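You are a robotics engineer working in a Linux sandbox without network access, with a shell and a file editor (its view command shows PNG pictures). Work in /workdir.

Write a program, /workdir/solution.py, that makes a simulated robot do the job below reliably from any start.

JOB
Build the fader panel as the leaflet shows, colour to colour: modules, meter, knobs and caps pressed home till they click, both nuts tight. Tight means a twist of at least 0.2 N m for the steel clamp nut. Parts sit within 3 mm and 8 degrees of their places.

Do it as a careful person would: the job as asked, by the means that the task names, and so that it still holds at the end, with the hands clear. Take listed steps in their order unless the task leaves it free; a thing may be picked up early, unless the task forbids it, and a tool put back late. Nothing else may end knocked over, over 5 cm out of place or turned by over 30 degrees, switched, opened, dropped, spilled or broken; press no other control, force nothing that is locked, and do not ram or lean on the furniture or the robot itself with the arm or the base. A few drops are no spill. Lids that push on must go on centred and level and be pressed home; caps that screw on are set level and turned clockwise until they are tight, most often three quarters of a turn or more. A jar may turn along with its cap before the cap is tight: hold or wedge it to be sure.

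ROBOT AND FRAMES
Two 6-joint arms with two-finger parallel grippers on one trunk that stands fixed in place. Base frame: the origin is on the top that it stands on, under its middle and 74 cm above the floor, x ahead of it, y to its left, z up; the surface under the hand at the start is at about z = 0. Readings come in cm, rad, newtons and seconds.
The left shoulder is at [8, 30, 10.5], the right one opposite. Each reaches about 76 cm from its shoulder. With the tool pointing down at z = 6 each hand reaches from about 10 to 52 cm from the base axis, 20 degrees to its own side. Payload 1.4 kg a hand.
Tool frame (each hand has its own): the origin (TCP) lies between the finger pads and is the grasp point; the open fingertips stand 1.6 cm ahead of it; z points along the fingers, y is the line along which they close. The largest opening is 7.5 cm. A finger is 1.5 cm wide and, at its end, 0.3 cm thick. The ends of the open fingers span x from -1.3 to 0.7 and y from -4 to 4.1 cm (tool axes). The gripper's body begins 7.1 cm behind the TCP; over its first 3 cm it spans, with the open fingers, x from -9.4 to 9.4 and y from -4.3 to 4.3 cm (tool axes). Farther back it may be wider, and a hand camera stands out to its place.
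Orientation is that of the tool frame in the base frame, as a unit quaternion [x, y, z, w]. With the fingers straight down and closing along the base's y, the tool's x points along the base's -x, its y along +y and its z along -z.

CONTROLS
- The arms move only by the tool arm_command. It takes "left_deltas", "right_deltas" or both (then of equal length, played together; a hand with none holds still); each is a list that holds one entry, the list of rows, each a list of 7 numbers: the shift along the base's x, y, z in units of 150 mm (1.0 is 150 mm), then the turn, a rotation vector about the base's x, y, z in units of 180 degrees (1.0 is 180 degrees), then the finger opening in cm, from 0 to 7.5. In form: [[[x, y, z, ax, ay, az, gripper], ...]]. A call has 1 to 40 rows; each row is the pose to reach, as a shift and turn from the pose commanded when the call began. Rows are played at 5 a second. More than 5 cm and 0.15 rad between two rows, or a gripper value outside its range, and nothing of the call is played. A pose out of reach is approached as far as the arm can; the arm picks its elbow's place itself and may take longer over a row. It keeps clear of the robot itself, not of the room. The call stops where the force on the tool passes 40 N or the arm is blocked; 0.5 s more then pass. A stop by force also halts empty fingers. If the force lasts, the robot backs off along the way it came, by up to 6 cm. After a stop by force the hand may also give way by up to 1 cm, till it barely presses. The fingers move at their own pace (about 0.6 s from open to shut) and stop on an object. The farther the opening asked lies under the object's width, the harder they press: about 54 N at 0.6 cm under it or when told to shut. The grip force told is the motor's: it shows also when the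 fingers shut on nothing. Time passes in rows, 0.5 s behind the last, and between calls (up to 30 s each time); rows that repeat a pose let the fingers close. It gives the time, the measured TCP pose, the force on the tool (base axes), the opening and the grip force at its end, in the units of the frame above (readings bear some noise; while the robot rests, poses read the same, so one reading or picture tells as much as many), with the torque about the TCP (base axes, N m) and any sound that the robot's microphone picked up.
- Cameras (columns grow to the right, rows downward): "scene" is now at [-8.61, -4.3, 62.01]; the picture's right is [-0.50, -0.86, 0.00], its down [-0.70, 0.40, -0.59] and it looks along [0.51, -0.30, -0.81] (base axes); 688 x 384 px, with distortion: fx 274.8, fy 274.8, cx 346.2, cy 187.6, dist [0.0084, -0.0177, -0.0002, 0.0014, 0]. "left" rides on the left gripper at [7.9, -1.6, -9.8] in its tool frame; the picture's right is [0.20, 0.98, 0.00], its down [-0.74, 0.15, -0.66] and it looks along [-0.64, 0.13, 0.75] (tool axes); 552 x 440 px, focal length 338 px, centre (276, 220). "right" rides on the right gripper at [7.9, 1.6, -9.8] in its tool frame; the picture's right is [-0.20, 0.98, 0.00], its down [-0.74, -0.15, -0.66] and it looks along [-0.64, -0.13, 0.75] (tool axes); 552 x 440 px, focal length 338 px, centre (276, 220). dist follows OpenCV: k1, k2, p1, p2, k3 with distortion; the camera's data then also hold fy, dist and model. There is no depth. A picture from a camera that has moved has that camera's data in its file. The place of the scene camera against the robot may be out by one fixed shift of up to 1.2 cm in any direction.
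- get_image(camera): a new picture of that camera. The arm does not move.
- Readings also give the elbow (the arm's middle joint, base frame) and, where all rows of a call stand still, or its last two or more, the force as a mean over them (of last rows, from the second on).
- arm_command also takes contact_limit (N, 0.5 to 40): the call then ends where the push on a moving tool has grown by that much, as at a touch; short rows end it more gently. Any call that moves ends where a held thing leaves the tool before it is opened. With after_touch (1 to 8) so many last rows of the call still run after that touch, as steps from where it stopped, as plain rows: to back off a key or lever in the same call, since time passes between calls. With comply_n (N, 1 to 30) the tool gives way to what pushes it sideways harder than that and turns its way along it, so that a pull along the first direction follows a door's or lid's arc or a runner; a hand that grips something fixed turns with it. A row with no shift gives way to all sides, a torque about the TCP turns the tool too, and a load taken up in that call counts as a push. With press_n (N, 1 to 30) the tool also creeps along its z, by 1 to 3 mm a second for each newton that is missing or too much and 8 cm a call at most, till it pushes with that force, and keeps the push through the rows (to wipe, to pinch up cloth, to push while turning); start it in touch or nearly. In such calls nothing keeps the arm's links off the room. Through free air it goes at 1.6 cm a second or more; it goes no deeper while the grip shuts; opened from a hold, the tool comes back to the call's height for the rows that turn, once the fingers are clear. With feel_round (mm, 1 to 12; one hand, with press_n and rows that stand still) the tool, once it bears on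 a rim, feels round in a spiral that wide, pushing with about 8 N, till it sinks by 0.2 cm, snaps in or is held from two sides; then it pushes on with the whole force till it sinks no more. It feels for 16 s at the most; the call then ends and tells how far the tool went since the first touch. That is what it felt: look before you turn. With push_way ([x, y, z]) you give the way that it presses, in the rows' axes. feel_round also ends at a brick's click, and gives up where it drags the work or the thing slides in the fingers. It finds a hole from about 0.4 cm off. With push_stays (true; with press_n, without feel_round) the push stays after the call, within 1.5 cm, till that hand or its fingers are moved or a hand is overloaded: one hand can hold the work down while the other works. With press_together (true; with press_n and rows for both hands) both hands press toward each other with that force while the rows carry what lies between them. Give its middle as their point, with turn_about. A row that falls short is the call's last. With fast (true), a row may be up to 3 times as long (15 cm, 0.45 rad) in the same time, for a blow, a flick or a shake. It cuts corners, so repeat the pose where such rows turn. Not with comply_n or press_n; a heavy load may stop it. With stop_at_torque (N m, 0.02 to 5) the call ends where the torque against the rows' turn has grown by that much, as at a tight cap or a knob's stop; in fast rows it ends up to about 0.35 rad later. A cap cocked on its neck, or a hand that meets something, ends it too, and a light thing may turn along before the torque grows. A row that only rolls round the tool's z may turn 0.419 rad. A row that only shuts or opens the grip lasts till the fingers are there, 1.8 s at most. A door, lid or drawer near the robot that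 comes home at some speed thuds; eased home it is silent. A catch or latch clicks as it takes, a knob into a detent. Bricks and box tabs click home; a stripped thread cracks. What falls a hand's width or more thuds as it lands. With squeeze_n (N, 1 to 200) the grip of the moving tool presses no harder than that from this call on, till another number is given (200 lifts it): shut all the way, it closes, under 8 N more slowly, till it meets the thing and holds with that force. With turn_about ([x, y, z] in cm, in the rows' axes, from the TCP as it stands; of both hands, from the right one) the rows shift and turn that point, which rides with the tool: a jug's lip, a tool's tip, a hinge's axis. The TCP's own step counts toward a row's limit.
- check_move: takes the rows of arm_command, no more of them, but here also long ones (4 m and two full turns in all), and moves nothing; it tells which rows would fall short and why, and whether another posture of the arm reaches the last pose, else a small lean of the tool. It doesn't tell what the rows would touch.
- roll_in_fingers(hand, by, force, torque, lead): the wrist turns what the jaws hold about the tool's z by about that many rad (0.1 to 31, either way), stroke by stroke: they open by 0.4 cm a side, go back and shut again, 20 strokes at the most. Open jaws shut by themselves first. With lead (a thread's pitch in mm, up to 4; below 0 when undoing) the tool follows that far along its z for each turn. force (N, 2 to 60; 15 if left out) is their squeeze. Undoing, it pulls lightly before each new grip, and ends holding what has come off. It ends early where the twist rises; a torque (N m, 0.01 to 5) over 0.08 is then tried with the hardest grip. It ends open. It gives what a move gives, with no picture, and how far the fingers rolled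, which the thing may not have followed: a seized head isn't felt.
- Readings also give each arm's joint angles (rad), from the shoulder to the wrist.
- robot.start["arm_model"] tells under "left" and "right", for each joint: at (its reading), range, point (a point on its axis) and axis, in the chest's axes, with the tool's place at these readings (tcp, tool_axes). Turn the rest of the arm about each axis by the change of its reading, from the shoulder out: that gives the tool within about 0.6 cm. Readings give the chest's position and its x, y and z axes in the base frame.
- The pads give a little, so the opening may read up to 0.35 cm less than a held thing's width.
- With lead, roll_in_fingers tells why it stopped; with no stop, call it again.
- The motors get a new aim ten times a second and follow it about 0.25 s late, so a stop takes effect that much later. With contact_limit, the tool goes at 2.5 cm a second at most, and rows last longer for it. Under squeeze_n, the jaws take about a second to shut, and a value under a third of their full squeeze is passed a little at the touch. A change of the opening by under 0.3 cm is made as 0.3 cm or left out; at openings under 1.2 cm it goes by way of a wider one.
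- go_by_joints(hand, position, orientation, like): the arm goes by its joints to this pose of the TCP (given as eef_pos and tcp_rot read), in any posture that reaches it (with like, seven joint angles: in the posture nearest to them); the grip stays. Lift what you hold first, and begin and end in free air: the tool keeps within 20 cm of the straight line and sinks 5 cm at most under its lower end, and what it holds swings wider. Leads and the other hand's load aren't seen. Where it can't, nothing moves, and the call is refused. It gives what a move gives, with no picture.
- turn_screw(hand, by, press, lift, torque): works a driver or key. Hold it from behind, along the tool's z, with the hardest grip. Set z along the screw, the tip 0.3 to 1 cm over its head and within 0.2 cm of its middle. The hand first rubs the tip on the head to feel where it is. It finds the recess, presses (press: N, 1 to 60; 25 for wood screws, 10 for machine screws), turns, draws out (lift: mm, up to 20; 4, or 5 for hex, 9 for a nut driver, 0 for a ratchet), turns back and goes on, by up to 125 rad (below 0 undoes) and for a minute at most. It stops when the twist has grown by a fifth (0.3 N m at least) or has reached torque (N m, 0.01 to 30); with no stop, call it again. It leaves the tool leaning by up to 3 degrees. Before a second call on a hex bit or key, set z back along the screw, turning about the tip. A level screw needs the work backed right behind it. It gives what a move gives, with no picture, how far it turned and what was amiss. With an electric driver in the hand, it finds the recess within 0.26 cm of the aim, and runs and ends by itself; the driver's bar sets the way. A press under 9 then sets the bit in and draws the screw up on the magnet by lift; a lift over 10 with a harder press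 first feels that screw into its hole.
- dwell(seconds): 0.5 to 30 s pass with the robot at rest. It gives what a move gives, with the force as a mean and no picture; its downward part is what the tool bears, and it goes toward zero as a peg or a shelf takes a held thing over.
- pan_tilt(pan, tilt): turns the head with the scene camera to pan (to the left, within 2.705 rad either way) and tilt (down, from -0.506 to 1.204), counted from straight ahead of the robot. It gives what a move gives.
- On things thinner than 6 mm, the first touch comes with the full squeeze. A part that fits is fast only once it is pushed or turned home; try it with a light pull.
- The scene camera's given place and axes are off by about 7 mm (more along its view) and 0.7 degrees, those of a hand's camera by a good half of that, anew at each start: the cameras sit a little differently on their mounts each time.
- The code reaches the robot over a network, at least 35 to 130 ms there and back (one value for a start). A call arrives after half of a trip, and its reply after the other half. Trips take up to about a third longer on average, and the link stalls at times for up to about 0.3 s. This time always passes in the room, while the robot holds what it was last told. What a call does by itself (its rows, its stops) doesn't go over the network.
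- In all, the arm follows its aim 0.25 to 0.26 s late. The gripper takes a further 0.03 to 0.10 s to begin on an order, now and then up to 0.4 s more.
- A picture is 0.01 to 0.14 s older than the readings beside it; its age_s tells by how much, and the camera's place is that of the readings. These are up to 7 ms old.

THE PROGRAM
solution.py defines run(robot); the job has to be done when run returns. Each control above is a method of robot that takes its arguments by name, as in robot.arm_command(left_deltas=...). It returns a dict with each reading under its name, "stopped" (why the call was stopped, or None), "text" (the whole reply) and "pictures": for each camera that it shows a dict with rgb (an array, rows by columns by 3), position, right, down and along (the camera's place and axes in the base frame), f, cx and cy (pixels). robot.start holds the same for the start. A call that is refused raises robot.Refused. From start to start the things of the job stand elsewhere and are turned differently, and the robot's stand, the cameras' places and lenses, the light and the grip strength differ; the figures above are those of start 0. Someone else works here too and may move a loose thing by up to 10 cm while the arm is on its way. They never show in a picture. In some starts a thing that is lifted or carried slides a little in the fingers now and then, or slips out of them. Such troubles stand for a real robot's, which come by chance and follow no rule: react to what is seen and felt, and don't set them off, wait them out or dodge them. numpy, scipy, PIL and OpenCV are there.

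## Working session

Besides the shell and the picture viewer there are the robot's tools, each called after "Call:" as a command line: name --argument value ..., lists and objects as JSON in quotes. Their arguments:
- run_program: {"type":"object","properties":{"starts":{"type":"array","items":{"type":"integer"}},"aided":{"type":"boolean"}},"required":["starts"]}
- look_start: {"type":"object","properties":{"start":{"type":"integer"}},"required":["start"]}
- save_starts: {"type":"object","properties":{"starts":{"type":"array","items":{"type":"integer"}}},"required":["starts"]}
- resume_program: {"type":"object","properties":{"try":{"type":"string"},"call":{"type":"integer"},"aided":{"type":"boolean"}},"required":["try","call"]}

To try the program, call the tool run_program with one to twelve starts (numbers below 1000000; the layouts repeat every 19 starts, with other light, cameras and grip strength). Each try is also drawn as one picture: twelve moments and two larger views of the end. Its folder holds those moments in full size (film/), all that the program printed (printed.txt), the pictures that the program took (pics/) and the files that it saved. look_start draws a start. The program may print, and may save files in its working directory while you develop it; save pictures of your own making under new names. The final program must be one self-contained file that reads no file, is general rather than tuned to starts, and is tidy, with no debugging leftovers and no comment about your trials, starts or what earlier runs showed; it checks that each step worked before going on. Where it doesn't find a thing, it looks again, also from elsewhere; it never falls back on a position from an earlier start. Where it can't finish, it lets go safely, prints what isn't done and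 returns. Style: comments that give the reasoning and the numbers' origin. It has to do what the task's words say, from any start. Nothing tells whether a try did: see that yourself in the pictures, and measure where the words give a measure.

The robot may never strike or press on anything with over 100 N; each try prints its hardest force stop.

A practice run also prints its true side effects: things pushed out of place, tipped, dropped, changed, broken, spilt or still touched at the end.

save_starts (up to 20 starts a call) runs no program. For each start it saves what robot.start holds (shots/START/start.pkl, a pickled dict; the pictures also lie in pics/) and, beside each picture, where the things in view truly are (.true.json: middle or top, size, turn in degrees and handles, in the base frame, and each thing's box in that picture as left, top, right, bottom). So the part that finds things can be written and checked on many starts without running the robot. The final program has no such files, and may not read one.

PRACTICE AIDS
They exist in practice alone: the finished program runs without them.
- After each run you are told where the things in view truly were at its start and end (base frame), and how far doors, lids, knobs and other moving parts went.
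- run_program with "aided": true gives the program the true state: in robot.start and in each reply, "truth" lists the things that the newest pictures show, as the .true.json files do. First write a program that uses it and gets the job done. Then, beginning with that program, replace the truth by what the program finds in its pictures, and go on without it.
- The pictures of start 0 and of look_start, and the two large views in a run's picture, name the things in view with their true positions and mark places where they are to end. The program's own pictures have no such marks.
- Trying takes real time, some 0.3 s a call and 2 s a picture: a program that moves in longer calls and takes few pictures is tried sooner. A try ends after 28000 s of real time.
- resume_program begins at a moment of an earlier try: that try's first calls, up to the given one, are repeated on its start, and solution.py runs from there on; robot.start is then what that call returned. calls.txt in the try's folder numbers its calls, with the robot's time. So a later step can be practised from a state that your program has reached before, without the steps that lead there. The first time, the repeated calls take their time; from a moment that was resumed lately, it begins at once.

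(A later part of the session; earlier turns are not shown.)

```bash
cd /workdir; cat src/HEAD.txt src/a_geometry.py src/b_vision.py
```

```text
"""Builds the fader panel: four modules, the meter, the clamp bar with its two nuts, knobs and caps.

The arms' readings are off by up to a centimetre and the parts fit to half a millimetre, so
the work goes by the hand cameras. Edge models of the console and the parts are fitted to
their pictures. Sightings of the console calibrate each arm; over the console, one picture
shows both the held part and its place, which takes the arm's errors out of the aim.

Each part is looked at from close by, taken, aimed, dipped to see whether it enters, pressed
until it clicks, and looked at once more after the fingers have left. A part that lies on its
side or beyond the right arm's reach is first laid down better.
"""
import contextlib
import functools
import itertools
import time  # DEV

import cv2
import numpy as np
from scipy.spatial import ConvexHull
from scipy.spatial.transform import Rotation

# ---------------------------------------------------------------------------
# Poses are 4 x 4 matrices; lengths are in cm, angles in rad.
# ---------------------------------------------------------------------------

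DEG = np.pi / 180
EX, EY, EZ = np.eye(3)


def unit(v):
    v = np.asarray(v, float)
    return v / np.maximum(np.linalg.norm(v, axis=-1, keepdims=True), 1e-12)


def rotation(vector):
    """The matrix of a rotation vector, or of each of many."""
    vector = np.asarray(vector, float)
    return cv2.Rodrigues(vector.reshape(3, 1))[0] if vector.ndim == 1 else Rotation.from_rotvec(vector).as_matrix()


def rotation_vector(R):
    return Rotation.from_matrix(R).as_rotvec()


def pose(position=(0, 0, 0), R=np.eye(3)):
    """One pose, or an array of them."""
    T = np.zeros(np.broadcast_shapes(np.shape(position)[:-1], R.shape[:-2]) + (4, 4))
    T[..., :3, :3], T[..., :3, 3], T[..., 3, 3] = R, position, 1
    return T


def flat_pose(x, y, z, yaw=0.0):
    return pose((x, y, z), rotation(yaw * EZ))


def turn(vector):
    return pose(R=rotation(vector))


def inverse(T):
    return pose(-T[:3, :3].T @ T[:3, 3], T[:3, :3].T)


def apply(T, points):
    return np.asarray(points, float) @ T[:3, :3].T + T[:3, 3]


def shifted(T, by):
    """T moved by a vector of the outer frame."""
    return pose(by) @ T


def small_pose(six):
    """The pose of a shift and a rotation vector."""
    return pose(six[:3], rotation(six[3:]))


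def six_of(T):
    return np.r_[T[:3, 3], rotation_vector(T[:3, :3])]


def gap(A, B):
    """Shift and turn, in the outer frame's axes, that bring pose A to pose B."""
    return np.r_[B[:3, 3] - A[:3, 3], rotation_vector(B[:3, :3] @ A[:3, :3].T)]


def nudged(T, six):
    """The converse of gap()."""
    return pose(T[:3, 3] + six[:3], rotation(six[3:]) @ T[:3, :3])


def yaw_of(T):
    return np.arctan2(T[1, 0] - T[0, 1], T[0, 0] + T[1, 1])


def wrap(angle):
    return (angle + np.pi) % (2 * np.pi) - np.pi


def angle_between(a, b):
    return np.arccos(np.clip(unit(a) @ unit(b), -1, 1))


def adjoint(T):
    """Carries small motions (shift, turn) from the axes of T into the outer frame."""
    A = np.zeros((6, 6))
    A[:3, :3] = A[3:, 3:] = T[:3, :3]
    A[:3, 3:] = np.cross(T[:3, 3], T[:3, :3].T).T
    return A


def spread(frame, shift, twist):
    """Covariance of a pose that is uncertain along and about the axes of frame."""
    S = adjoint(frame) * np.r_[np.broadcast_to(shift, 3), np.broadcast_to(twist, 3)]
    return S @ S.T


def carried(T, covariance):
    return adjoint(T) @ covariance @ adjoint(T).T
from a_geometry import *

# ---------------------------------------------------------------------------
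# Edge models, and fitting them to a picture.
# ---------------------------------------------------------------------------

# Across an edge, towards a face of such a colour, this mix of R, G and B grows.
# The mix for blue is nought for the duller blue of the mat.
KEYS = {None: (0, 0, 0), "light": (1, 1, 1), "dark": (-1, -1, -1),
        "red": (1, -0.6, -0.4), "yellow": (0.6, 0.4, -1), "green": (-0.6, 1, -0.4),
        "blue": (-0.2, -1, 0.9)}


class Solid:
    """A convex body, which hides what is behind it and is in the fingers' way."""

    def __init__(self, corners, planes=None):
        self.corners = np.asarray(corners, float)
        if planes is None:
            planes = np.unique(ConvexHull(self.corners).equations.round(5), axis=0)
        self.planes = planes

    def moved(self, T):
        return Solid(apply(T, self.corners), self.planes @ inverse(T))

    def clearance(self, points):
        """A lower bound of the points' distance from the body; below 0 inside it."""
        return (points @ self.planes[:, :3].T + self.planes[:, 3]).max(axis=-1)


def box_solid(low, high):
    planes = np.c_[np.r_[np.eye(3), -np.eye(3)], np.r_[-np.asarray(high, float), low]]
    return Solid(list(itertools.product(*zip(low, high))), planes)


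class Shape:
    """Points along the edges of a rigid thing, its solids, and its paint: (corners, colour).

    Each point has its edge's direction, the normals of the two faces that meet
    there, a radius (a rounded edge is seen that far out from the point), the way
    into the first face, and colour keys for when the edge is an outline or a crease.
    With a side, it counts only for a camera on that side of it.
    """

    FIELDS = ("point", "along", "face1", "face2", "inward", "radius", "outline_key",
              "crease_key", "weight", "side")
    VECTORS = ("along", "face1", "face2", "inward", "side")

    def __init__(self, step=0.4):
        self.step = step
        self.solids, self.paint = [], []
        for name in self.FIELDS:
            setattr(self, name, np.zeros(0 if name in ("radius", "weight") else (0, 3)))

    def add(self, point, along, face1, face2, inward, radius=0.0, outline=None, crease=None,
            weight=1.0, side=0.0):
        n = len(point)
        # The points of one edge share their errors, so a long edge counts less per point.
        values = (point, along, face1, face2, inward, radius, KEYS[outline], KEYS[crease],
                  weight / np.sqrt(n), side)
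        for name, value in zip(self.FIELDS, values):
            old = getattr(self, name)
            setattr(self, name, np.concatenate([old, np.broadcast_to(value, (n,) + old.shape[1:])]))

    def line(self, a, b, face1, face2, inward=None, **style):
        a, b = np.asarray(a, float), np.asarray(b, float)
        n = max(2, int(np.linalg.norm(b - a) / self.step + 0.437))
        share = (np.arange(n) + 1.0) / (n + 1)
        inward = -np.asarray(face2, float) if inward is None else inward
        self.add(a + share[:, None] * (b - a), unit(b - a), face1, face2, inward, **style)

    def rectangle(self, x0, x1, y0, y1, z):
        """The sides of a level rectangle, each with its outward normal."""
        return [((x0, y0, z), (x0, y1, z), -EX), ((x1, y0, z), (x1, y1, z), EX),
                ((x0, y0, z), (x1, y0, z), -EY), ((x0, y1, z), (x1, y1, z), EY)]

    def box(self, x0, x1, y0, y1, z0, z1, colour=None, crease=None, round_by=0.0, edges="tsb",
            weight=1.0):
        """A block; edges tells which count: top, sides (the upright ones), bottom."""
        self.solids.append(box_solid((x0, y0, z0), (x1, y1, z1)))
        self.paint.append((self.solids[-1].corners, colour))
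        r = round_by
        x0, x1, y0, y1 = x0 + r, x1 - r, y0 + r, y1 - r
        style = dict(radius=r, outline=colour, weight=weight)
        for letter, z, up in (("t", z1 - r, EZ), ("b", z0 + r, -EZ)):
            if letter in edges:
                for a, b, out in self.rectangle(x0, x1, y0, y1, z):
                    self.line(a, b, up, out, crease=crease if letter == "t" else None, **style)
        if "s" in edges:
            for (x, nx), (y, ny) in itertools.product(((x0, -EX), (x1, EX)), ((y0, -EY), (y1, EY))):
                self.line((x, y, z0 + r), (x, y, z1 - r), nx, ny, **style)

    def patch(self, x0, x1, y0, y1, z, colour, up=EZ, weight=1.0):
        """A rectangle printed on a level face."""
        self.paint.append((np.array(list(itertools.product((x0, x1), (y0, y1), (z,)))), colour))
        for a, b, out in self.rectangle(x0, x1, y0, y1, z):
            self.line(a, b, up, up, inward=-out, crease=colour, weight=weight)

    def pocket(self, x0, x1, y0, y1, z):
        """The rim of a recess, whose walls are darker than the face round it."""
        for a, b, out in self.rectangle(x0, x1, y0, y1, z):
            self.line(a, b, EZ, -out, outline="light", crease="light")

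    def round_points(self, x, y, z, radius):
        n = max(12, 4 * int(2 * np.pi * radius / self.step / 4 + 0.437))
        angle = np.arange(n) * 2 * np.pi / n
        out = np.c_[np.cos(angle), np.sin(angle), np.zeros(n)]
        return (x, y, z) + radius * out, np.cross(EZ, out), out

    def ring(self, x, y, z, radius, up=EZ, weight=1.0, **style):
        """The rim of a round end."""
        point, along, out = self.round_points(x, y, z, radius)
        self.add(point, along, up, out, -out, weight=2 * weight, **style)

    def disc(self, x, y, z, radius, colour, up=EZ, weight=1.0):
        """A round mark or hole on a level face."""
        point, along, out = self.round_points(x, y, z, radius)
        self.add(point, along, up, up, -out, crease=colour, weight=2 * weight)

    def shaft(self, x, y, z0, z1, radius, colour=None, weight=1.0):
        """The side of a cylinder, which is seen as two outlines."""
        for side in (1, -1):
            self.line((x, y, z0), (x, y, z1), np.zeros(3), np.zeros(3), radius=side * radius,
                      outline=colour, weight=weight)
        angle = np.arange(12) * np.pi / 6
        self.solids.append(Solid([(x + radius * np.cos(a), y + radius * np.sin(a), z)
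                                  for a in angle for z in (z0, z1)]))
        self.paint.append((self.solids[-1].corners, colour))

    def moved(self, T):
        out = Shape(self.step)
        for name in self.FIELDS:
            value = getattr(self, name)
            setattr(out, name, value @ T[:3, :3].T if name in self.VECTORS else value)
        out.point = apply(T, self.point)
        out.solids = [solid.moved(T) for solid in self.solids]
        out.paint = [(apply(T, corners), colour) for corners, colour in self.paint]
        return out

    @classmethod
    def joined(cls, shapes):
        out = cls()
        for name in cls.FIELDS:
            setattr(out, name, np.concatenate([getattr(s, name) for s in shapes]))
        out.solids = [solid for s in shapes for solid in s.solids]
        out.paint = [coat for s in shapes for coat in s.paint]
        return out


def hidden(points, solids, grow):
    """Which points (camera frame) lie behind one of the solids, each grown by grow."""
    if not solids or not len(points):
        return np.zeros(len(points), bool)
    planes = np.concatenate([s.planes for s in solids]).astype(np.float32)
    first = np.cumsum([0] + [len(s.planes) for s in solids[:-1]])
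    rate = planes[:, :3] @ points.T.astype(np.float32)
    rate[np.abs(rate) < 1e-6] = 1e-6
    share = (grow - planes[:, 3:]) / rate
    enter = np.maximum.reduceat(np.where(rate < 0, share, 0), first)
    leave = np.minimum.reduceat(np.where(rate > 0, share, 1), first)
    return (enter < leave).any(axis=0)


class Picture:
    """An image with its lens. blockers are solids in the camera's frame, such as the fingers."""

    def __init__(self, data, name="scene"):
        self.name, self.rgb = name, np.asarray(data["rgb"], np.uint8)
        self.height, self.width = self.rgb.shape[:2]
        self.focal = np.array([data["f"], data.get("fy", data["f"])], float)
        self.centre = np.array([data["cx"], data["cy"]]) - 0.5
        self.dist = np.asarray(data["dist"], float) if "dist" in data else None
        axes = np.c_[data["right"], data["down"], data["along"]]
        self.given = pose(data["position"], Rotation.from_matrix(axes).as_matrix())
        self.camera = self.given
        self.blockers = []
        grey = self.soft.mean(axis=2)
        self.grain = max(0.15, 1.5 * float(np.median(np.abs(np.diff(grey, axis=1)))))

    @property
    @functools.lru_cache(maxsize=3)
    def soft(self):
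        return cv2.GaussianBlur(self.rgb.astype(np.float32), (0, 0), 0.7)

    @property
    @functools.lru_cache(maxsize=1)
    def edge_field(self):
        """Strength and direction of the edges, as the cosine and sine of twice their normal's angle."""
        dx, dy = (cv2.Sobel(self.soft, cv2.CV_32F, *order, scale=0.25) for order in ((1, 0), (0, 1)))
        xx, xy, yy = (dx * dx).sum(2), (dx * dy).sum(2), (dy * dy).sum(2)
        clear = 4 * (2.5 * self.grain + 0.025 * self.soft.mean(axis=2)) ** 2
        return cv2.GaussianBlur(np.dstack([xx - yy, 2 * xy]) / (xx + yy + clear)[..., None], (0, 0), 1.3)

    def project(self, points):
        xy = points[..., :2] / np.maximum(points[..., 2:], 0.5)
        if self.dist is not None:
            k1, k2, p1, p2, k3 = self.dist
            x, y = xy[..., 0], xy[..., 1]
            r2 = np.minimum(x * x + y * y, 3.0)
            bulge = 1 + r2 * (k1 + r2 * (k2 + r2 * k3))
            xy = np.stack([x * bulge + 2 * p1 * x * y + p2 * (r2 + 2 * x * x),
                           y * bulge + p1 * (r2 + 2 * y * y) + 2 * p2 * x * y], axis=-1)
        return xy * self.focal + self.centre

    def pixel(self, points):
        """Where points of the base frame appear."""
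        return self.project(apply(inverse(self.camera), points))

    def on_level(self, pixel, z):
        """The points at height z (base frame) that pixels show."""
        xy = (np.asarray(pixel, float) - self.centre) / self.focal
        if self.dist is not None:
            xy = cv2.undistortPoints(xy.reshape(-1, 1, 2), np.eye(3), self.dist).reshape(xy.shape)
        ray = xy @ self.camera[:3, :2].T + self.camera[:3, 2]
        return self.camera[:3, 3] + ray * (np.asarray(z)[..., None] - self.camera[2, 3]) / np.minimum(ray[..., 2:], -1e-3)

    def inside(self, uv, border=3):
        return ((uv >= border) & (uv <= (self.width - 1 - border, self.height - 1 - border))).all(-1)

    def shows(self, points, solids=(), grow=0.1):
        """Which points (base frame) are in view, hidden neither by blockers nor by these solids."""
        back = inverse(self.camera)
        local = apply(back, points)
        seen = (local[:, 2] > 2) & self.inside(self.project(local))
        seen[seen] = ~hidden(local[seen], self.blockers + [s.moved(back) for s in solids], grow)
        return seen

    def sample(self, uv, image=None):
        """Colours, or the values of another image, at an array (n, m, 2) of places."""
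        image = self.soft if image is None else image
        return cv2.remap(image, uv.astype(np.float32), None, cv2.INTER_LINEAR,
                         borderMode=cv2.BORDER_REPLICATE)


class Edges:
    """The edge points of a shape that a picture shows when the shape is at T (camera frame)."""

    def __init__(self, picture, shape, T, blockers=(), anywhere=False):
        R = T[:3, :3].T
        point, along = apply(T, shape.point), shape.along @ R
        face1, face2, inward = shape.face1 @ R, shape.face2 @ R, shape.inward @ R
        sight = unit(point)
        seen1, seen2 = -(face1 * sight).sum(1), -(face2 * sight).sum(1)
        across = unit(np.cross(along, sight))
        curved = ~shape.face1.any(axis=1)
        outline = curved | (seen1 * seen2 < 0)
        away = np.where(curved, np.sign(shape.radius), np.sign(((face1 + face2) * across).sum(1)))
        point = point + across * (away * np.abs(shape.radius) * outline)[:, None]
        inward = np.where(outline[:, None], -across * away[:, None], inward)
        # A face seen edge-on brings two edges too close together to tell apart.
        keep = curved | (np.maximum(seen1, seen2) > 0.15)
        keep &= outline | ((shape.radius == 0) & (np.minimum(seen1, seen2) > 0.12))
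        keep &= (point[:, 2] > 2) & (np.abs((along * sight).sum(1)) < 0.97)
        keep &= (shape.side @ R * sight).sum(1) <= 0
        if not anywhere:
            keep &= picture.inside(picture.project(point))
        index = np.flatnonzero(keep)
        near = point[index] - 0.05 * sight[index]
        covered = hidden(near, [s.moved(T) for s in shape.solids], -0.02)
        covered |= hidden(near - 0.25 * sight[index], list(blockers), 0.08)
        covered |= hidden(point[index], picture.blockers, 0.09)
        self.index = index = index[~covered]
        self.point, self.weight, self.outline = point[index], shape.weight[index], outline[index]
        self.uv = picture.project(self.point)
        self.tangent = unit(picture.project(self.point + 0.01 * along[index]) - self.uv)
        normal = self.tangent[:, ::-1] * (1, -1)
        into = picture.project(self.point + 0.01 * inward[index]) - self.uv
        self.normal = normal * np.where((normal * into).sum(1) < 0, -1, 1)[:, None]
        self.key = unit(np.where(self.outline[:, None], shape.outline_key[index],
                                 shape.crease_key[index]))
        # How far each point moves across its edge, in pixels, for a small motion of the shape.
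        depth = self.point[:, 2:]
        scaled = self.normal * picture.focal
        pull = np.c_[scaled, -(scaled * self.point[:, :2] / depth).sum(1)] / depth
        self.motion = np.c_[pull, np.cross(self.point, pull)]

    def __len__(self):
        return len(self.index)

    def profiles(self, picture, reach):
        """Edge strength (0 to 1) and raw contrast at half-pixel steps across each edge."""
        steps = np.arange(-2 * reach - 1, 2 * reach + 2) * 0.5
        places = self.uv[:, None] + steps[None, :, None] * self.normal[:, None]
        colour = sum(picture.sample(places + k * self.tangent[:, None]) for k in (-1.5, 0, 1.5)) / 3
        change = colour[:, 2:] - colour[:, :-2]
        contrast = np.linalg.norm(change, axis=2)
        keyed = np.einsum("nsc,nc->ns", change, self.key)
        contrast[(keyed < 0.1 * contrast) & self.key.any(axis=1)[:, None]] = 0
        contrast[~picture.inside(places[:, 1:-1], 1)] = 0
        # What counts as a clear edge scales with the grain and with the brightness there.
        clear = 2.5 * picture.grain + 0.025 * colour[:, 1:-1].mean(axis=2)
        return steps[1:-1], contrast ** 2 / (contrast ** 2 + 2 * clear ** 2), contrast

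    def match(self, picture, doubt):
        """Offset of the likeliest edge from each point, and its strength."""
        doubt = np.broadcast_to(doubt, len(self))
        steps, strength, contrast = self.profiles(picture, int(min(12, 2 + 2.5 * doubt.max())))
        peak = np.zeros_like(contrast, bool)
        peak[:, 1:-1] = (contrast[:, 1:-1] > contrast[:, :-2]) & (contrast[:, 1:-1] >= contrast[:, 2:])
        merit = peak * strength * contrast ** 0.5 * np.exp(-0.5 * (steps / doubt[:, None]) ** 2)
        best = np.clip(merit.argmax(axis=1), 1, len(steps) - 2)
        row = np.arange(len(self))
        a, b, c = (contrast[row, best + k] for k in (-1, 0, 1))
        offset = steps[best] + np.clip(0.25 * (c - a) / np.maximum(2 * b - a - c, 1e-6), -0.25, 0.25)
        return offset, strength[row, best] * peak[row, best]


def root(covariance):
    values, vectors = np.linalg.eigh(covariance)
    return vectors * np.sqrt(np.maximum(values, 1e-14))


class Fit:
    """A shape's pose T in the camera's frame, from its edges and a prior (T0, covariance).

    support is the share of the visible edge points that found an edge where the fit
    puts them, count their number; information tells what the picture alone fixes.
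    """

    NOISE = 0.35  # px: error of one whole edge

    def __init__(self, picture, shape, T0, covariance, blockers=(), start=None, search=True):
        self.T, self.covariance = T0 if start is None else start, covariance
        self.support, self.count, self.information = 0.0, 0, np.zeros((6, 6))
        S = root(covariance)
        z = np.zeros(6) if start is None else np.linalg.solve(S, six_of(start @ inverse(T0)))
        doubts = (1.5, 1.0, 0.8, 0.8) if search else (2.5, 1.5, 1.0, 0.8, 0.8)
        for round_ in range(2 * search + len(doubts)):
            edges = Edges(picture, shape, self.T, blockers)
            if len(edges) < 6:
                return
            J = edges.motion @ S
            if round_ < 2 * search:
                step = self.search(picture, edges, J, z, 1.0 if round_ == 0 else 0.4)
            else:
                doubt = doubts[round_ - 2 * search]
                offset, strength = edges.match(picture, doubt)
                step = np.zeros(6)
                for _ in range(4):
                    miss = (offset - J @ step) / (0.7 * doubt)
                    w = edges.weight * strength / (1 + miss ** 2) ** 2 / self.NOISE ** 2
                    H = J.T @ (w[:, None] * J) + np.eye(6)
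                    step = np.linalg.solve(H, J.T @ (w * offset) - z)
            z = z + step
            self.T = small_pose(S @ step) @ self.T
        self.covariance = S @ np.linalg.solve(H, S.T)
        self.information = edges.motion.T @ (w[:, None] * edges.motion)
        self.strain = float(np.linalg.norm(z))
        self.edges, self.found = edges, strength * (np.abs(offset - J @ step) < 1.0)
        self.count = len(edges)
        self.support = float(np.average(self.found, weights=edges.weight))

    @staticmethod
    def search(picture, edges, J, z, width):
        """The step that puts most points on edges: a random search that narrows down."""
        pick = np.unique(np.linspace(0, len(edges) - 1, 400).astype(int))
        size = width * np.linalg.norm(J, axis=1)
        reach = int(np.clip(3 * np.percentile(size, 80) + 2, 3, 45))
        strength = edges.profiles(picture, reach)[1][pick]
        J, weight, row = J[pick], edges.weight[pick] * len(edges) / len(pick), np.arange(len(pick))
        random = np.random.default_rng(0)
        best, steps = np.zeros((1, 6)), random.normal(size=(1500, 6)) * width
        # Directions in which the points move much are narrowed first.
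        gain, axes = np.linalg.eigh(J.T @ J / len(J))
        for blur in np.geomspace(max(0.8, reach / 7), 0.6, 5):
            table = cv2.GaussianBlur(strength, (2 * int(5 * blur) + 1, 1), 2 * blur, sigmaY=0.1,
                                     borderType=cv2.BORDER_CONSTANT) * np.sqrt(max(1, blur))
            steps = np.r_[best, steps]
            at = np.clip(np.rint(2 * (steps @ J.T + reach)).astype(int), 0, 4 * reach)
            score = table[row, at] @ weight - 0.25 * ((steps + z) ** 2).sum(1)
            best = steps[np.argsort(-score)[:12]]
            jitter = np.minimum(0.5 * width, 0.6 * blur / np.sqrt(gain + 1e-9))
            steps = np.repeat(best, 50, axis=0) + (random.normal(size=(600, 6)) * jitter) @ axes.T
        return best[0]


def best_fit(picture, shape, T0, covariance, blockers=(), tries=6, enough=0.7):
    """Fit() from several starts, for a prior so wide that it may lock on the wrong edges."""
    random, S = np.random.default_rng(1), root(covariance)
    best = Fit(picture, shape, T0, covariance, blockers)
    for _ in range(tries - 1):
        if best.support >= enough:
            break
        fit = Fit(picture, shape, T0, covariance, blockers, start=small_pose(S @ random.normal(size=6)) @ T0)
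        best = max(best, fit, key=lambda f: f.support * min(f.count, 60))
    return best
```

```bash
cd /workdir; cat src/c_models.py; cat src/i_hands.py
```

```text
from b_vision import *

# ---------------------------------------------------------------------------
# The things of the job. Sizes are triangulated from hand camera pictures.
# Each frame has its origin in the middle of the thing's underside, z up.
# ---------------------------------------------------------------------------

COLOURS = ("red", "yellow", "blue", "green")  # the bays, from left (+y) to right
MAT = 1.0  # top of the parts board over the table
DECK = 4.37  # top of the console over the table
BAY_FLOOR = 1.95
MODULE_SEAT = 2.055  # a module hangs by its face plate, just clear of the floor
BAY_Y = {colour: (1.5 - i) * 4.2 for i, colour in enumerate(COLOURS)}
PLATE = 2.68  # top of a module's face plate
POST_X = {"knob": 5.3, "fader cap": -2.59, "keycap": -6.72}
STUD_X, STUD_Y, STUD_TOP = 8.3, 9.7, 7.12
METER_X, METER_Y = -2.0, -13.3


def console_shape():
    """Origin on the table under the middle of the four bays; the studs are towards +x."""
    s = Shape(0.5)
    s.box(-10.19, 10.19, -17.19, 11.19, MAT, DECK)
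    s.solids = [box_solid((x0, -17.19, MAT), (x1, 11.19, DECK)) for x0, x1 in ((-10.19, -7.57), (7.57, 10.19))]
    walls = [11.19]
    for colour, y in BAY_Y.items():
        s.pocket(-7.57, 7.57, y - 1.87, y + 1.87, DECK)
        s.patch(-1.02, 5.02, y - 0.42, y + 0.42, BAY_FLOOR, "yellow", weight=0.5)
        s.patch(-9.97, -8.85, y - 1.71, y + 1.71, DECK, colour)
        walls += [y + 1.87, y - 1.87]
    walls.append(-17.19)
    s.solids += [box_solid((-10.19, a, MAT), (10.19, b, DECK)) for a, b in zip(walls[1::2], walls[::2])]
    s.pocket(METER_X - 3.37, METER_X + 3.37, METER_Y - 2.37, METER_Y + 2.37, DECK)
    for side in (1, -1):
        s.shaft(STUD_X, side * STUD_Y, DECK, STUD_TOP - 0.2, 0.295, weight=0.5)
    return s


def leaflet_shape():
    """The side edges of the leaflet, which is 42 cm wide and leans back by 25 degrees behind the board."""
    s, R = Shape(0.7), rotation(25 * DEG * EY)
    for side in (1, -1):
        foot = np.array([22.5, side * 21, 0])
        s.line(foot + 1.5 * R[:, 2], foot + 27 * R[:, 2], -R[:, 0], side * EY)
    return s


def module_shape(colour):
    s = Shape(0.4)
    s.box(-8.58, 8.58, -2.035, 2.035, PLATE - 0.31, PLATE, colour="light", edges="tb")
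    s.box(-7.45, 7.45, -1.78, 1.78, 0, PLATE - 0.31, edges="sb", weight=0.5)
    s.box(0.65, 2.56, -1.27, 1.27, PLATE, 4.11, colour=colour)
    x = POST_X["fader cap"]
    s.patch(x - 2.57, x + 2.57, -0.16, 0.16, PLATE, "dark")
    s.step = 0.25
    s.box(x - 0.7, x + 0.7, -0.405, 0.405, PLATE, 2.73, colour="dark", edges="tb")
    s.box(x - 0.375, x + 0.375, -0.145, 0.145, 2.73, 3.57, edges="t", weight=0.3)
    x = POST_X["keycap"]
    s.box(x - 0.712, x + 0.712, -0.712, 0.712, PLATE, 2.73, colour="dark", edges="tb")
    s.box(x - 0.241, x + 0.241, -0.241, 0.241, 2.73, 3.425, colour=colour, edges="ts")
    x = POST_X["knob"]
    s.ring(x, 0, 2.87, 0.56, weight=0.5)
    s.shaft(x, 0, 2.87, 3.7, 0.295, weight=0.3)
    return s


def meter_shape(colour=None):
    s = Shape(0.4)
    s.box(-3.6, 3.6, -2.58, 2.58, 1.91, 3.49, round_by=0.19)
    s.box(-3.26, 3.26, -2.26, 2.26, 0, 1.91, edges="sb")
    s.patch(-0.9, 2.89, -2.207, 2.207, 3.49, "light")
    s.step = 0.2
    s.disc(-2.1, 0, 3.49, 0.36, "light")
    return s


def bar_shape(colour=None):
    s = Shape(0.5)
    s.box(-1.0, 1.0, -10.79, 10.79, 0, 0.88)
    s.step = 0.2
    for side in (1, -1):
        s.disc(0, side * STUD_Y, 0.88, 0.34, "dark")
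    return s


def gripper_solids(opening):
    """What the hand camera sees of fingers and gripper, in the tool's frame."""
    tip = [(0.78, -0.08, 1.45), (0.78, 0.3, 1.45), (-0.55, -0.08, 1.4), (-0.55, 0.3, 1.4)]
    knee = [(0.78, 0.76, -1.38), (0.78, 0.05, -1.38), (-2.9, 0.05, -1.38), (-1, 0.76, -1.38)]
    base = [(0.78, 2.45, -5), (0.78, 2.45, -7), (0.78, 0.25, -7), (-7, 0.25, -6), (-7, 0.25, -7), (-3, 2.45, -7)]
    solids = [box_solid((-5, -7, -9), (0.85, 7, -6.4))]
    for side in (1, -1):
        solids += [Solid((np.array(part) + (0, opening / 2, 0)) * (1, side, 1)) for part in (tip + knee, knee + base)]
    return solids


def finger_shape(hand, opening):
    """The edges of the fingers that the hand camera sees clearly; it sits off to one side."""
    s = Shape(0.25)
    near = 1 if hand == "right" else -1
    for side in (1, -1):
        out = side * EY

        def edge(a, b, face1, face2):
            a, b = ((np.array(p) + (0, opening / 2, 0)) * (1, side, 1) for p in (a, b))
            s.line(a, b, unit(face1), unit(face2))

        edge((0.73, 0.277, 1.4), (0.73, 0.735, -1.38), EX, out + 0.2 * EZ - 0.4 * EX)
        edge((0.73, 0.735, -1.38), (0.73, 2.3, -5.09), EX, out + 0.5 * EZ - 0.4 * EX)
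        if side != near or opening > 4:
            edge((-0.54, -0.056, 1.4), (-5.2, 0.23, -4), -out, EZ - EX)
            edge((0.73, -0.056, 1.4), (-0.54, -0.056, 1.4), -out, EZ)
        elif opening < 2.2:
            edge((0.73, -0.056, 1.4), (0.73, 0.28, -5.2), EX, -out)
    return s


def knob_shape(colour):
    s = Shape(0.2)
    s.shaft(0, 0, 0.88, 1.55, 0.793, colour)
    s.shaft(0, 0, 0.02, 0.88, 0.79)
    s.ring(0, 0, 1.55, 0.793, outline=colour)
    s.ring(0, 0, 0.02, 0.79, up=-EZ)
    s.disc(0, 0, 0, 0.31, None, up=-EZ, weight=0.2)
    point, along, out = s.round_points(0, 0, 0.88, 0.793)
    s.add(point, along, out, out, EZ, crease=colour, weight=3)
    return s


def fader_shape(colour):
    s = Shape(0.2)
    s.box(-1.191, 1.191, -0.684, 0.684, 0.01, 1.28, colour=colour)
    s.patch(-0.1, 0.1, -0.656, 0.656, 1.32, "light")
    return s


def key_shape(colour):
    s = Shape(0.2)
    s.box(-0.931, 0.931, -0.931, 0.931, 0.02, 1.065, colour=colour)
    s.patch(-0.559, 0.559, -0.559, 0.559, 1.115, "light")
    return s


def nut_shape(colour=None):
    """A knurled head on a collar. Its faces mirror the room, but the chamfer is lighter than both."""
    s = Shape(0.22)
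    s.shaft(0, 0, 0.36, 1.146, 1.27, weight=0.5)
    s.shaft(0, 0, 0, 0.36, 0.75, weight=0.3)
    s.solids.append(Solid(s.solids[0].corners * (0.95, 0.95, 1) + 0.154 * EZ))
    for face, rim, up in ((1.3, 1.146, EZ), (0.36, 0.45, -EZ)):
        s.ring(0, 0, face, 1.22, up, weight=2, crease="dark", side=up)
        point, along, out = s.round_points(0, 0, rim, 1.255)
        s.add(point, along, out, out, -up, crease="dark", weight=2, side=up)
        # Seen from the other side, this end lies in the nut's shadow.
        s.ring(0, 0, face, 1.255, up, weight=0.5, side=-up)
    s.ring(0, 0, 0, 0.75, -EZ, weight=0.5, side=EZ)
    s.ring(0, 0, 0, 0.72, -EZ, weight=1.5, side=-EZ)
    s.disc(0, 0, 1.3, 0.318, None)
    s.disc(0, 0, 0, 0.318, None, up=-EZ)
    return s


class Kind:
    """A sort of part.

    mark    its point that is easy to spot in a picture
    turns   in how many ways, round its z, it is the same; round ones get 24
    rests   its other ways of lying on a level, as turns from upright
    grips   (middle, closing direction, width) for the fingers
    bite    how far past that middle the fingertips may go
    seat    its height over the table when it is home
    brim    the height at which it meets its recess or post
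    foot    half the length and width of what has to fit there
    play    how far off that may be set down
    """

    def __init__(self, name, shape_of, mark, turns, rests, grips, bite, seat, brim, foot, play):
        self.name, self.mark, self.turns = name, np.array(mark, float), turns
        self.shapes = {colour: shape_of(colour) for colour in COLOURS + (None,)}
        self.corners = np.concatenate([s.corners for s in self.shapes[None].solids])
        self.middle = (self.corners.min(axis=0) + self.corners.max(axis=0)) / 2
        self.small = bool(np.ptp(self.corners, axis=0).max() < 3)
        self.limit = 0.55 if self.small else 0.4  # of the doubt with which it is still taken for found
        self.rests = [np.eye(3)] + [rotation(v) for v in rests]
        self.grips = [(np.array(p, float), axis, width) for p, axis, width in grips]
        self.bite, self.seat, self.brim, self.play = bite, seat, brim, play
        self.feet = np.array([(x, y, 0) for x in (foot[0], -foot[0]) for y in (foot[1], -foot[1])], float)
        # Points all over it, for tests of clearance.
        points = np.r_[self.corners, self.shapes[None].point]
        self.points = points[np.unique(np.rint(points / 0.9), axis=0, return_index=True)[1]]
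        self.spins = np.array([turn(2 * np.pi * k / turns * EZ) for k in range(turns)])

    def plain(self, T):
        """Of the like poses of a round part, the one with y level."""
        if self.turns < 24:
            return T
        z = T[:3, 2]
        y = unit(np.cross(EZ, z) if abs(z[2]) < 0.99 else np.cross(z, EX))
        R = np.c_[np.cross(y, z), y, z]
        return pose(apply(T, self.middle) - R @ self.middle, R)


def round_grips(z, width):
    return [((0, 0, z), rotation(k * np.pi / 12 * EZ) @ EY, width) for k in range(12)]


SIDE_X, SIDE_Y, OVER = np.pi / 2 * EX, np.pi / 2 * EY, np.pi * EY
PANEL = MODULE_SEAT + PLATE
MODULE = Kind("module", module_shape, (1.6, 0, 3.7), 1, [1.47 * EX, -1.47 * EX],
              [((1.6, 0, 3.45), EY, 2.55), ((1.6, 0, 3.45), EX, 1.92)],
              0.5, MODULE_SEAT, DECK, (7.45, 1.78), 0.1)
METER = Kind("meter", meter_shape, (1.0, 0, 3.49), 1, [], [((0, 0, 2.7), EY, 5.16)],
             0.5, 2.52, DECK, (3.26, 2.26), 0.1)
BAR = Kind("clamp bar", bar_shape, (0, STUD_Y, 0.88), 2, [],
           [((0, y, 0.44), EX, 2.0) for y in (0, 1.5, -1.5)], 0.25, PANEL, STUD_TOP, (0, STUD_Y), 0.07)
NUT = Kind("nut", nut_shape, (0, 0, 1.3), 24, [SIDE_Y, OVER],
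           round_grips(0.8, 2.52) + [((0, 0, 0.65), EZ, 1.3)], 0.9, PANEL + 0.88, STUD_TOP, (0, 0), 0.07)
KNOB = Kind("knob", knob_shape, (0, 0, 1.22), 24, [SIDE_Y, OVER],
            round_grips(0.83, 1.6) + [((0, 0, 0.83), EZ, 1.66)], 0.9, 4.98, 5.82, (0, 0), 0.06)
FADER = Kind("fader cap", fader_shape, (0, 0, 0.65), 2, [SIDE_X, SIDE_Y, OVER],
             [((0, 0, 0.65), axis, width) for axis, width in ((EY, 1.4), (EX, 2.4), (EZ, 1.3))],
             0.9, 4.92, 5.65, (0.6, 0.3), 0.08)
KEY = Kind("keycap", key_shape, (0, 0, 0.55), 4, [SIDE_Y, OVER],
           [((0, 0, 0.55), axis, width) for axis, width in ((EY, 1.9), (EX, 1.9), (EZ, 1.1))],
           0.9, 4.94, 5.5, (0.4, 0.4), 0.055)
CAPS = (KNOB, FADER, KEY)
NUT_OVER = pose(1.66 * EZ, rotation(OVER))  # turns a nut over and leaves its head where it is
CONSOLE = console_shape()

# (kind, colour, x, y in the console's frame), step by step as the leaflet shows them.
STEPS = [[(MODULE, colour, 0, y) for colour, y in BAY_Y.items()],
         [(METER, None, METER_X, METER_Y)],
         [(BAR, None, STUD_X, 0)],
         [(NUT, None, STUD_X, y) for y in (STUD_Y, -STUD_Y)],
         *([(kind, colour, POST_X[kind.name], y) for colour, y in BAY_Y.items()] for kind in CAPS)]
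from h_look import *

# ---------------------------------------------------------------------------
# Taking parts and laying them down.
# ---------------------------------------------------------------------------


class Hands(Scout):
    HOVER = 3.0  # the hand leaves straight upward by this much

    def __init__(self, robot):
        super().__init__(robot)
        self.farther = {}  # for each hand and kind, the corrections of the parts that went home

    def approach(self, kind, colour, home):
        """Brings a hand over a part, until the look from there confirms the plan."""
        arm, picture, second_looks = None, None, 0
        for attempt in range(9):
            thing = self.find(kind, colour)
            move = self.planner.plan(thing, home)
            say(' plan', thing, thing.middle, round(np.degrees(np.arccos(np.clip(thing.pose[2, 2], -1, 1)))), round(thing.doubt, 2), thing.sure, move and (move.arm.hand, move.direct, round(move.cost, 1), round(np.degrees(np.arccos(-move.pick[2, 2]))), move.opening))  # DEV
            fresh = picture in thing.views[:1]
            if move is None and second_looks > 2:
                break
            if move is None or fresh and not thing.sure and second_looks < 2:
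                arm, picture, second_looks = None, self.inspect(thing.middle, thing.views), second_looks + 1
                continue
            shift, twist = np.linalg.norm(gap(move.arm.tool, move.arm.model.tool(move.hover)).reshape(2, 3), axis=1)
            there = arm is move.arm and shift < 1.5 and twist < 0.35
            if there and fresh:
                return thing, move
            if there:
                self.planner.failed.append(move)
                arm = None
                continue
            # If each look changes the plan, the same arm's last one has to do.
            settled = fresh and arm is move.arm and attempt >= 5
            arm = move.arm
            try:
                self.travel(arm, move.hover, move.opening)
            except Trouble:
                self.planner.failed += [move, move]
                raise
            if settled:
                return thing, move
            picture = self.study(arm)
        raise Trouble(f"no sure way to take the {thing}")

    def take(self, kind, colour, home):
        thing, move = self.approach(kind, colour, home)
        arm = move.arm
        arm.grip = move.opening
        self.glide(arm, shifted(move.pick, -2.0 * move.down), move.pick)
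        arm.settle(move.pick, (0.15, 0.15, 0.1), 1.5 * DEG, tries=3)
        say(' at pick', gap(move.pick, arm.tool)[:3], arm.force)  # DEV
        self.bench.forget(thing)
        if np.linalg.norm(gap(move.pick, arm.tool)[:3]) < 0.5:
            hold = inverse(arm.tool) @ move.held
            arm.set_grip(0, squeeze_n=200)
            say(' gripped', arm.opening, move.width)  # DEV
            # The pads give by about a millimetre.
            if abs(arm.opening - move.width + 0.08) < 0.3:
                arm.load = Load(thing, hold, move, np.median(self.farther.get((arm.hand, kind), [0.0])))
                self.rise(arm, self.HOVER, -move.down)
                self.watch(arm)
                return arm
        self.let_go(arm, move.opening, -move.down)
        self.planner.failed.append(move)
        self.bench.leads.append((thing.middle, colour or kind))
        raise Trouble(f"the fingers didn't get the {thing} as planned")

    def watch(self, arm, pressing=False):
        """A look that has to show the load in the fingers."""
        self.verify(arm)
        picture = self.look(arm, pressing)
        if not picture.shows_load:
            raise Trouble(f"the {arm.load.thing} isn't seen in the fingers")
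        return picture

    def let_go(self, arm, opening, way=EZ):
        arm.load = None
        arm.relax()
        arm.set_grip(opening)
        self.rise(arm, self.HOVER, way)

    def lay_down(self, arm, home):
        """Lays the load on a free place, turned as far upright as the hand can."""
        load = arm.load
        for _ in range(4):
            found = self.planner.set_down(arm, load.thing, inverse(load.hold), load.width, home)
            if found is None:
                break
            T = found[1] @ load.hold
            self.travel(arm, raised(arm, arm.model.readings(found[1]), self.HOVER))
            self.study(arm)
            moved = np.linalg.norm(gap(T, found[1] @ load.hold).reshape(2, 3), axis=1) > (0.4, 0.1)
            points = apply(T, load.thing.kind.points)
            if not moved.any() and Obstacles(self.bench.solids()).clearance(points) > 0.8:
                say(' lay down at', apply(T, load.thing.kind.middle), round(np.degrees(np.arccos(np.clip(T[2, 2], -1, 1)))), round(found[0], 1))  # DEV
                return self.release_at(arm, T @ inverse(load.hold), self.bench.ground(points).max())
        self.put_back(arm)

    def put_back(self, arm):
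        """Returns the load to where it was taken from."""
        load, move = arm.load, arm.load.origin
        self.travel(arm, move.hover)
        sunk = load.thing.level - apply(move.pick, load.points)[:, 2].min()
        say(' put back', sunk)  # DEV
        self.release_at(arm, shifted(move.pick, max(sunk, 0) * EZ), load.thing.level, -move.down)

    def release_at(self, arm, goal, level, way=EZ):
        load = arm.load
        T = goal @ load.hold
        # Commanded 2 mm too deep, the soft arm sets it down with about 2 N.
        self.glide(arm, shifted(goal, 1.5 * way), shifted(goal, -0.2 * EZ), free=False)
        self.let_go(arm, load.width + RELEASE + 0.6, way)
        self.bench.things.append(fallen(load.thing, T, level))
        self.study(arm)

    def free_hands(self, home):
        """After trouble: gets whatever is held safely out of the fingers."""
        for arm in self.arms:
            for way in (lambda: self.lay_down(arm, home), lambda: self.put_back(arm), lambda: self.put_back(arm)):
                if arm.load:
                    try:
                        way()
                    except Trouble as trouble:
                        say('TROUBLE in freeing', trouble)  # DEV
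                        continue
```

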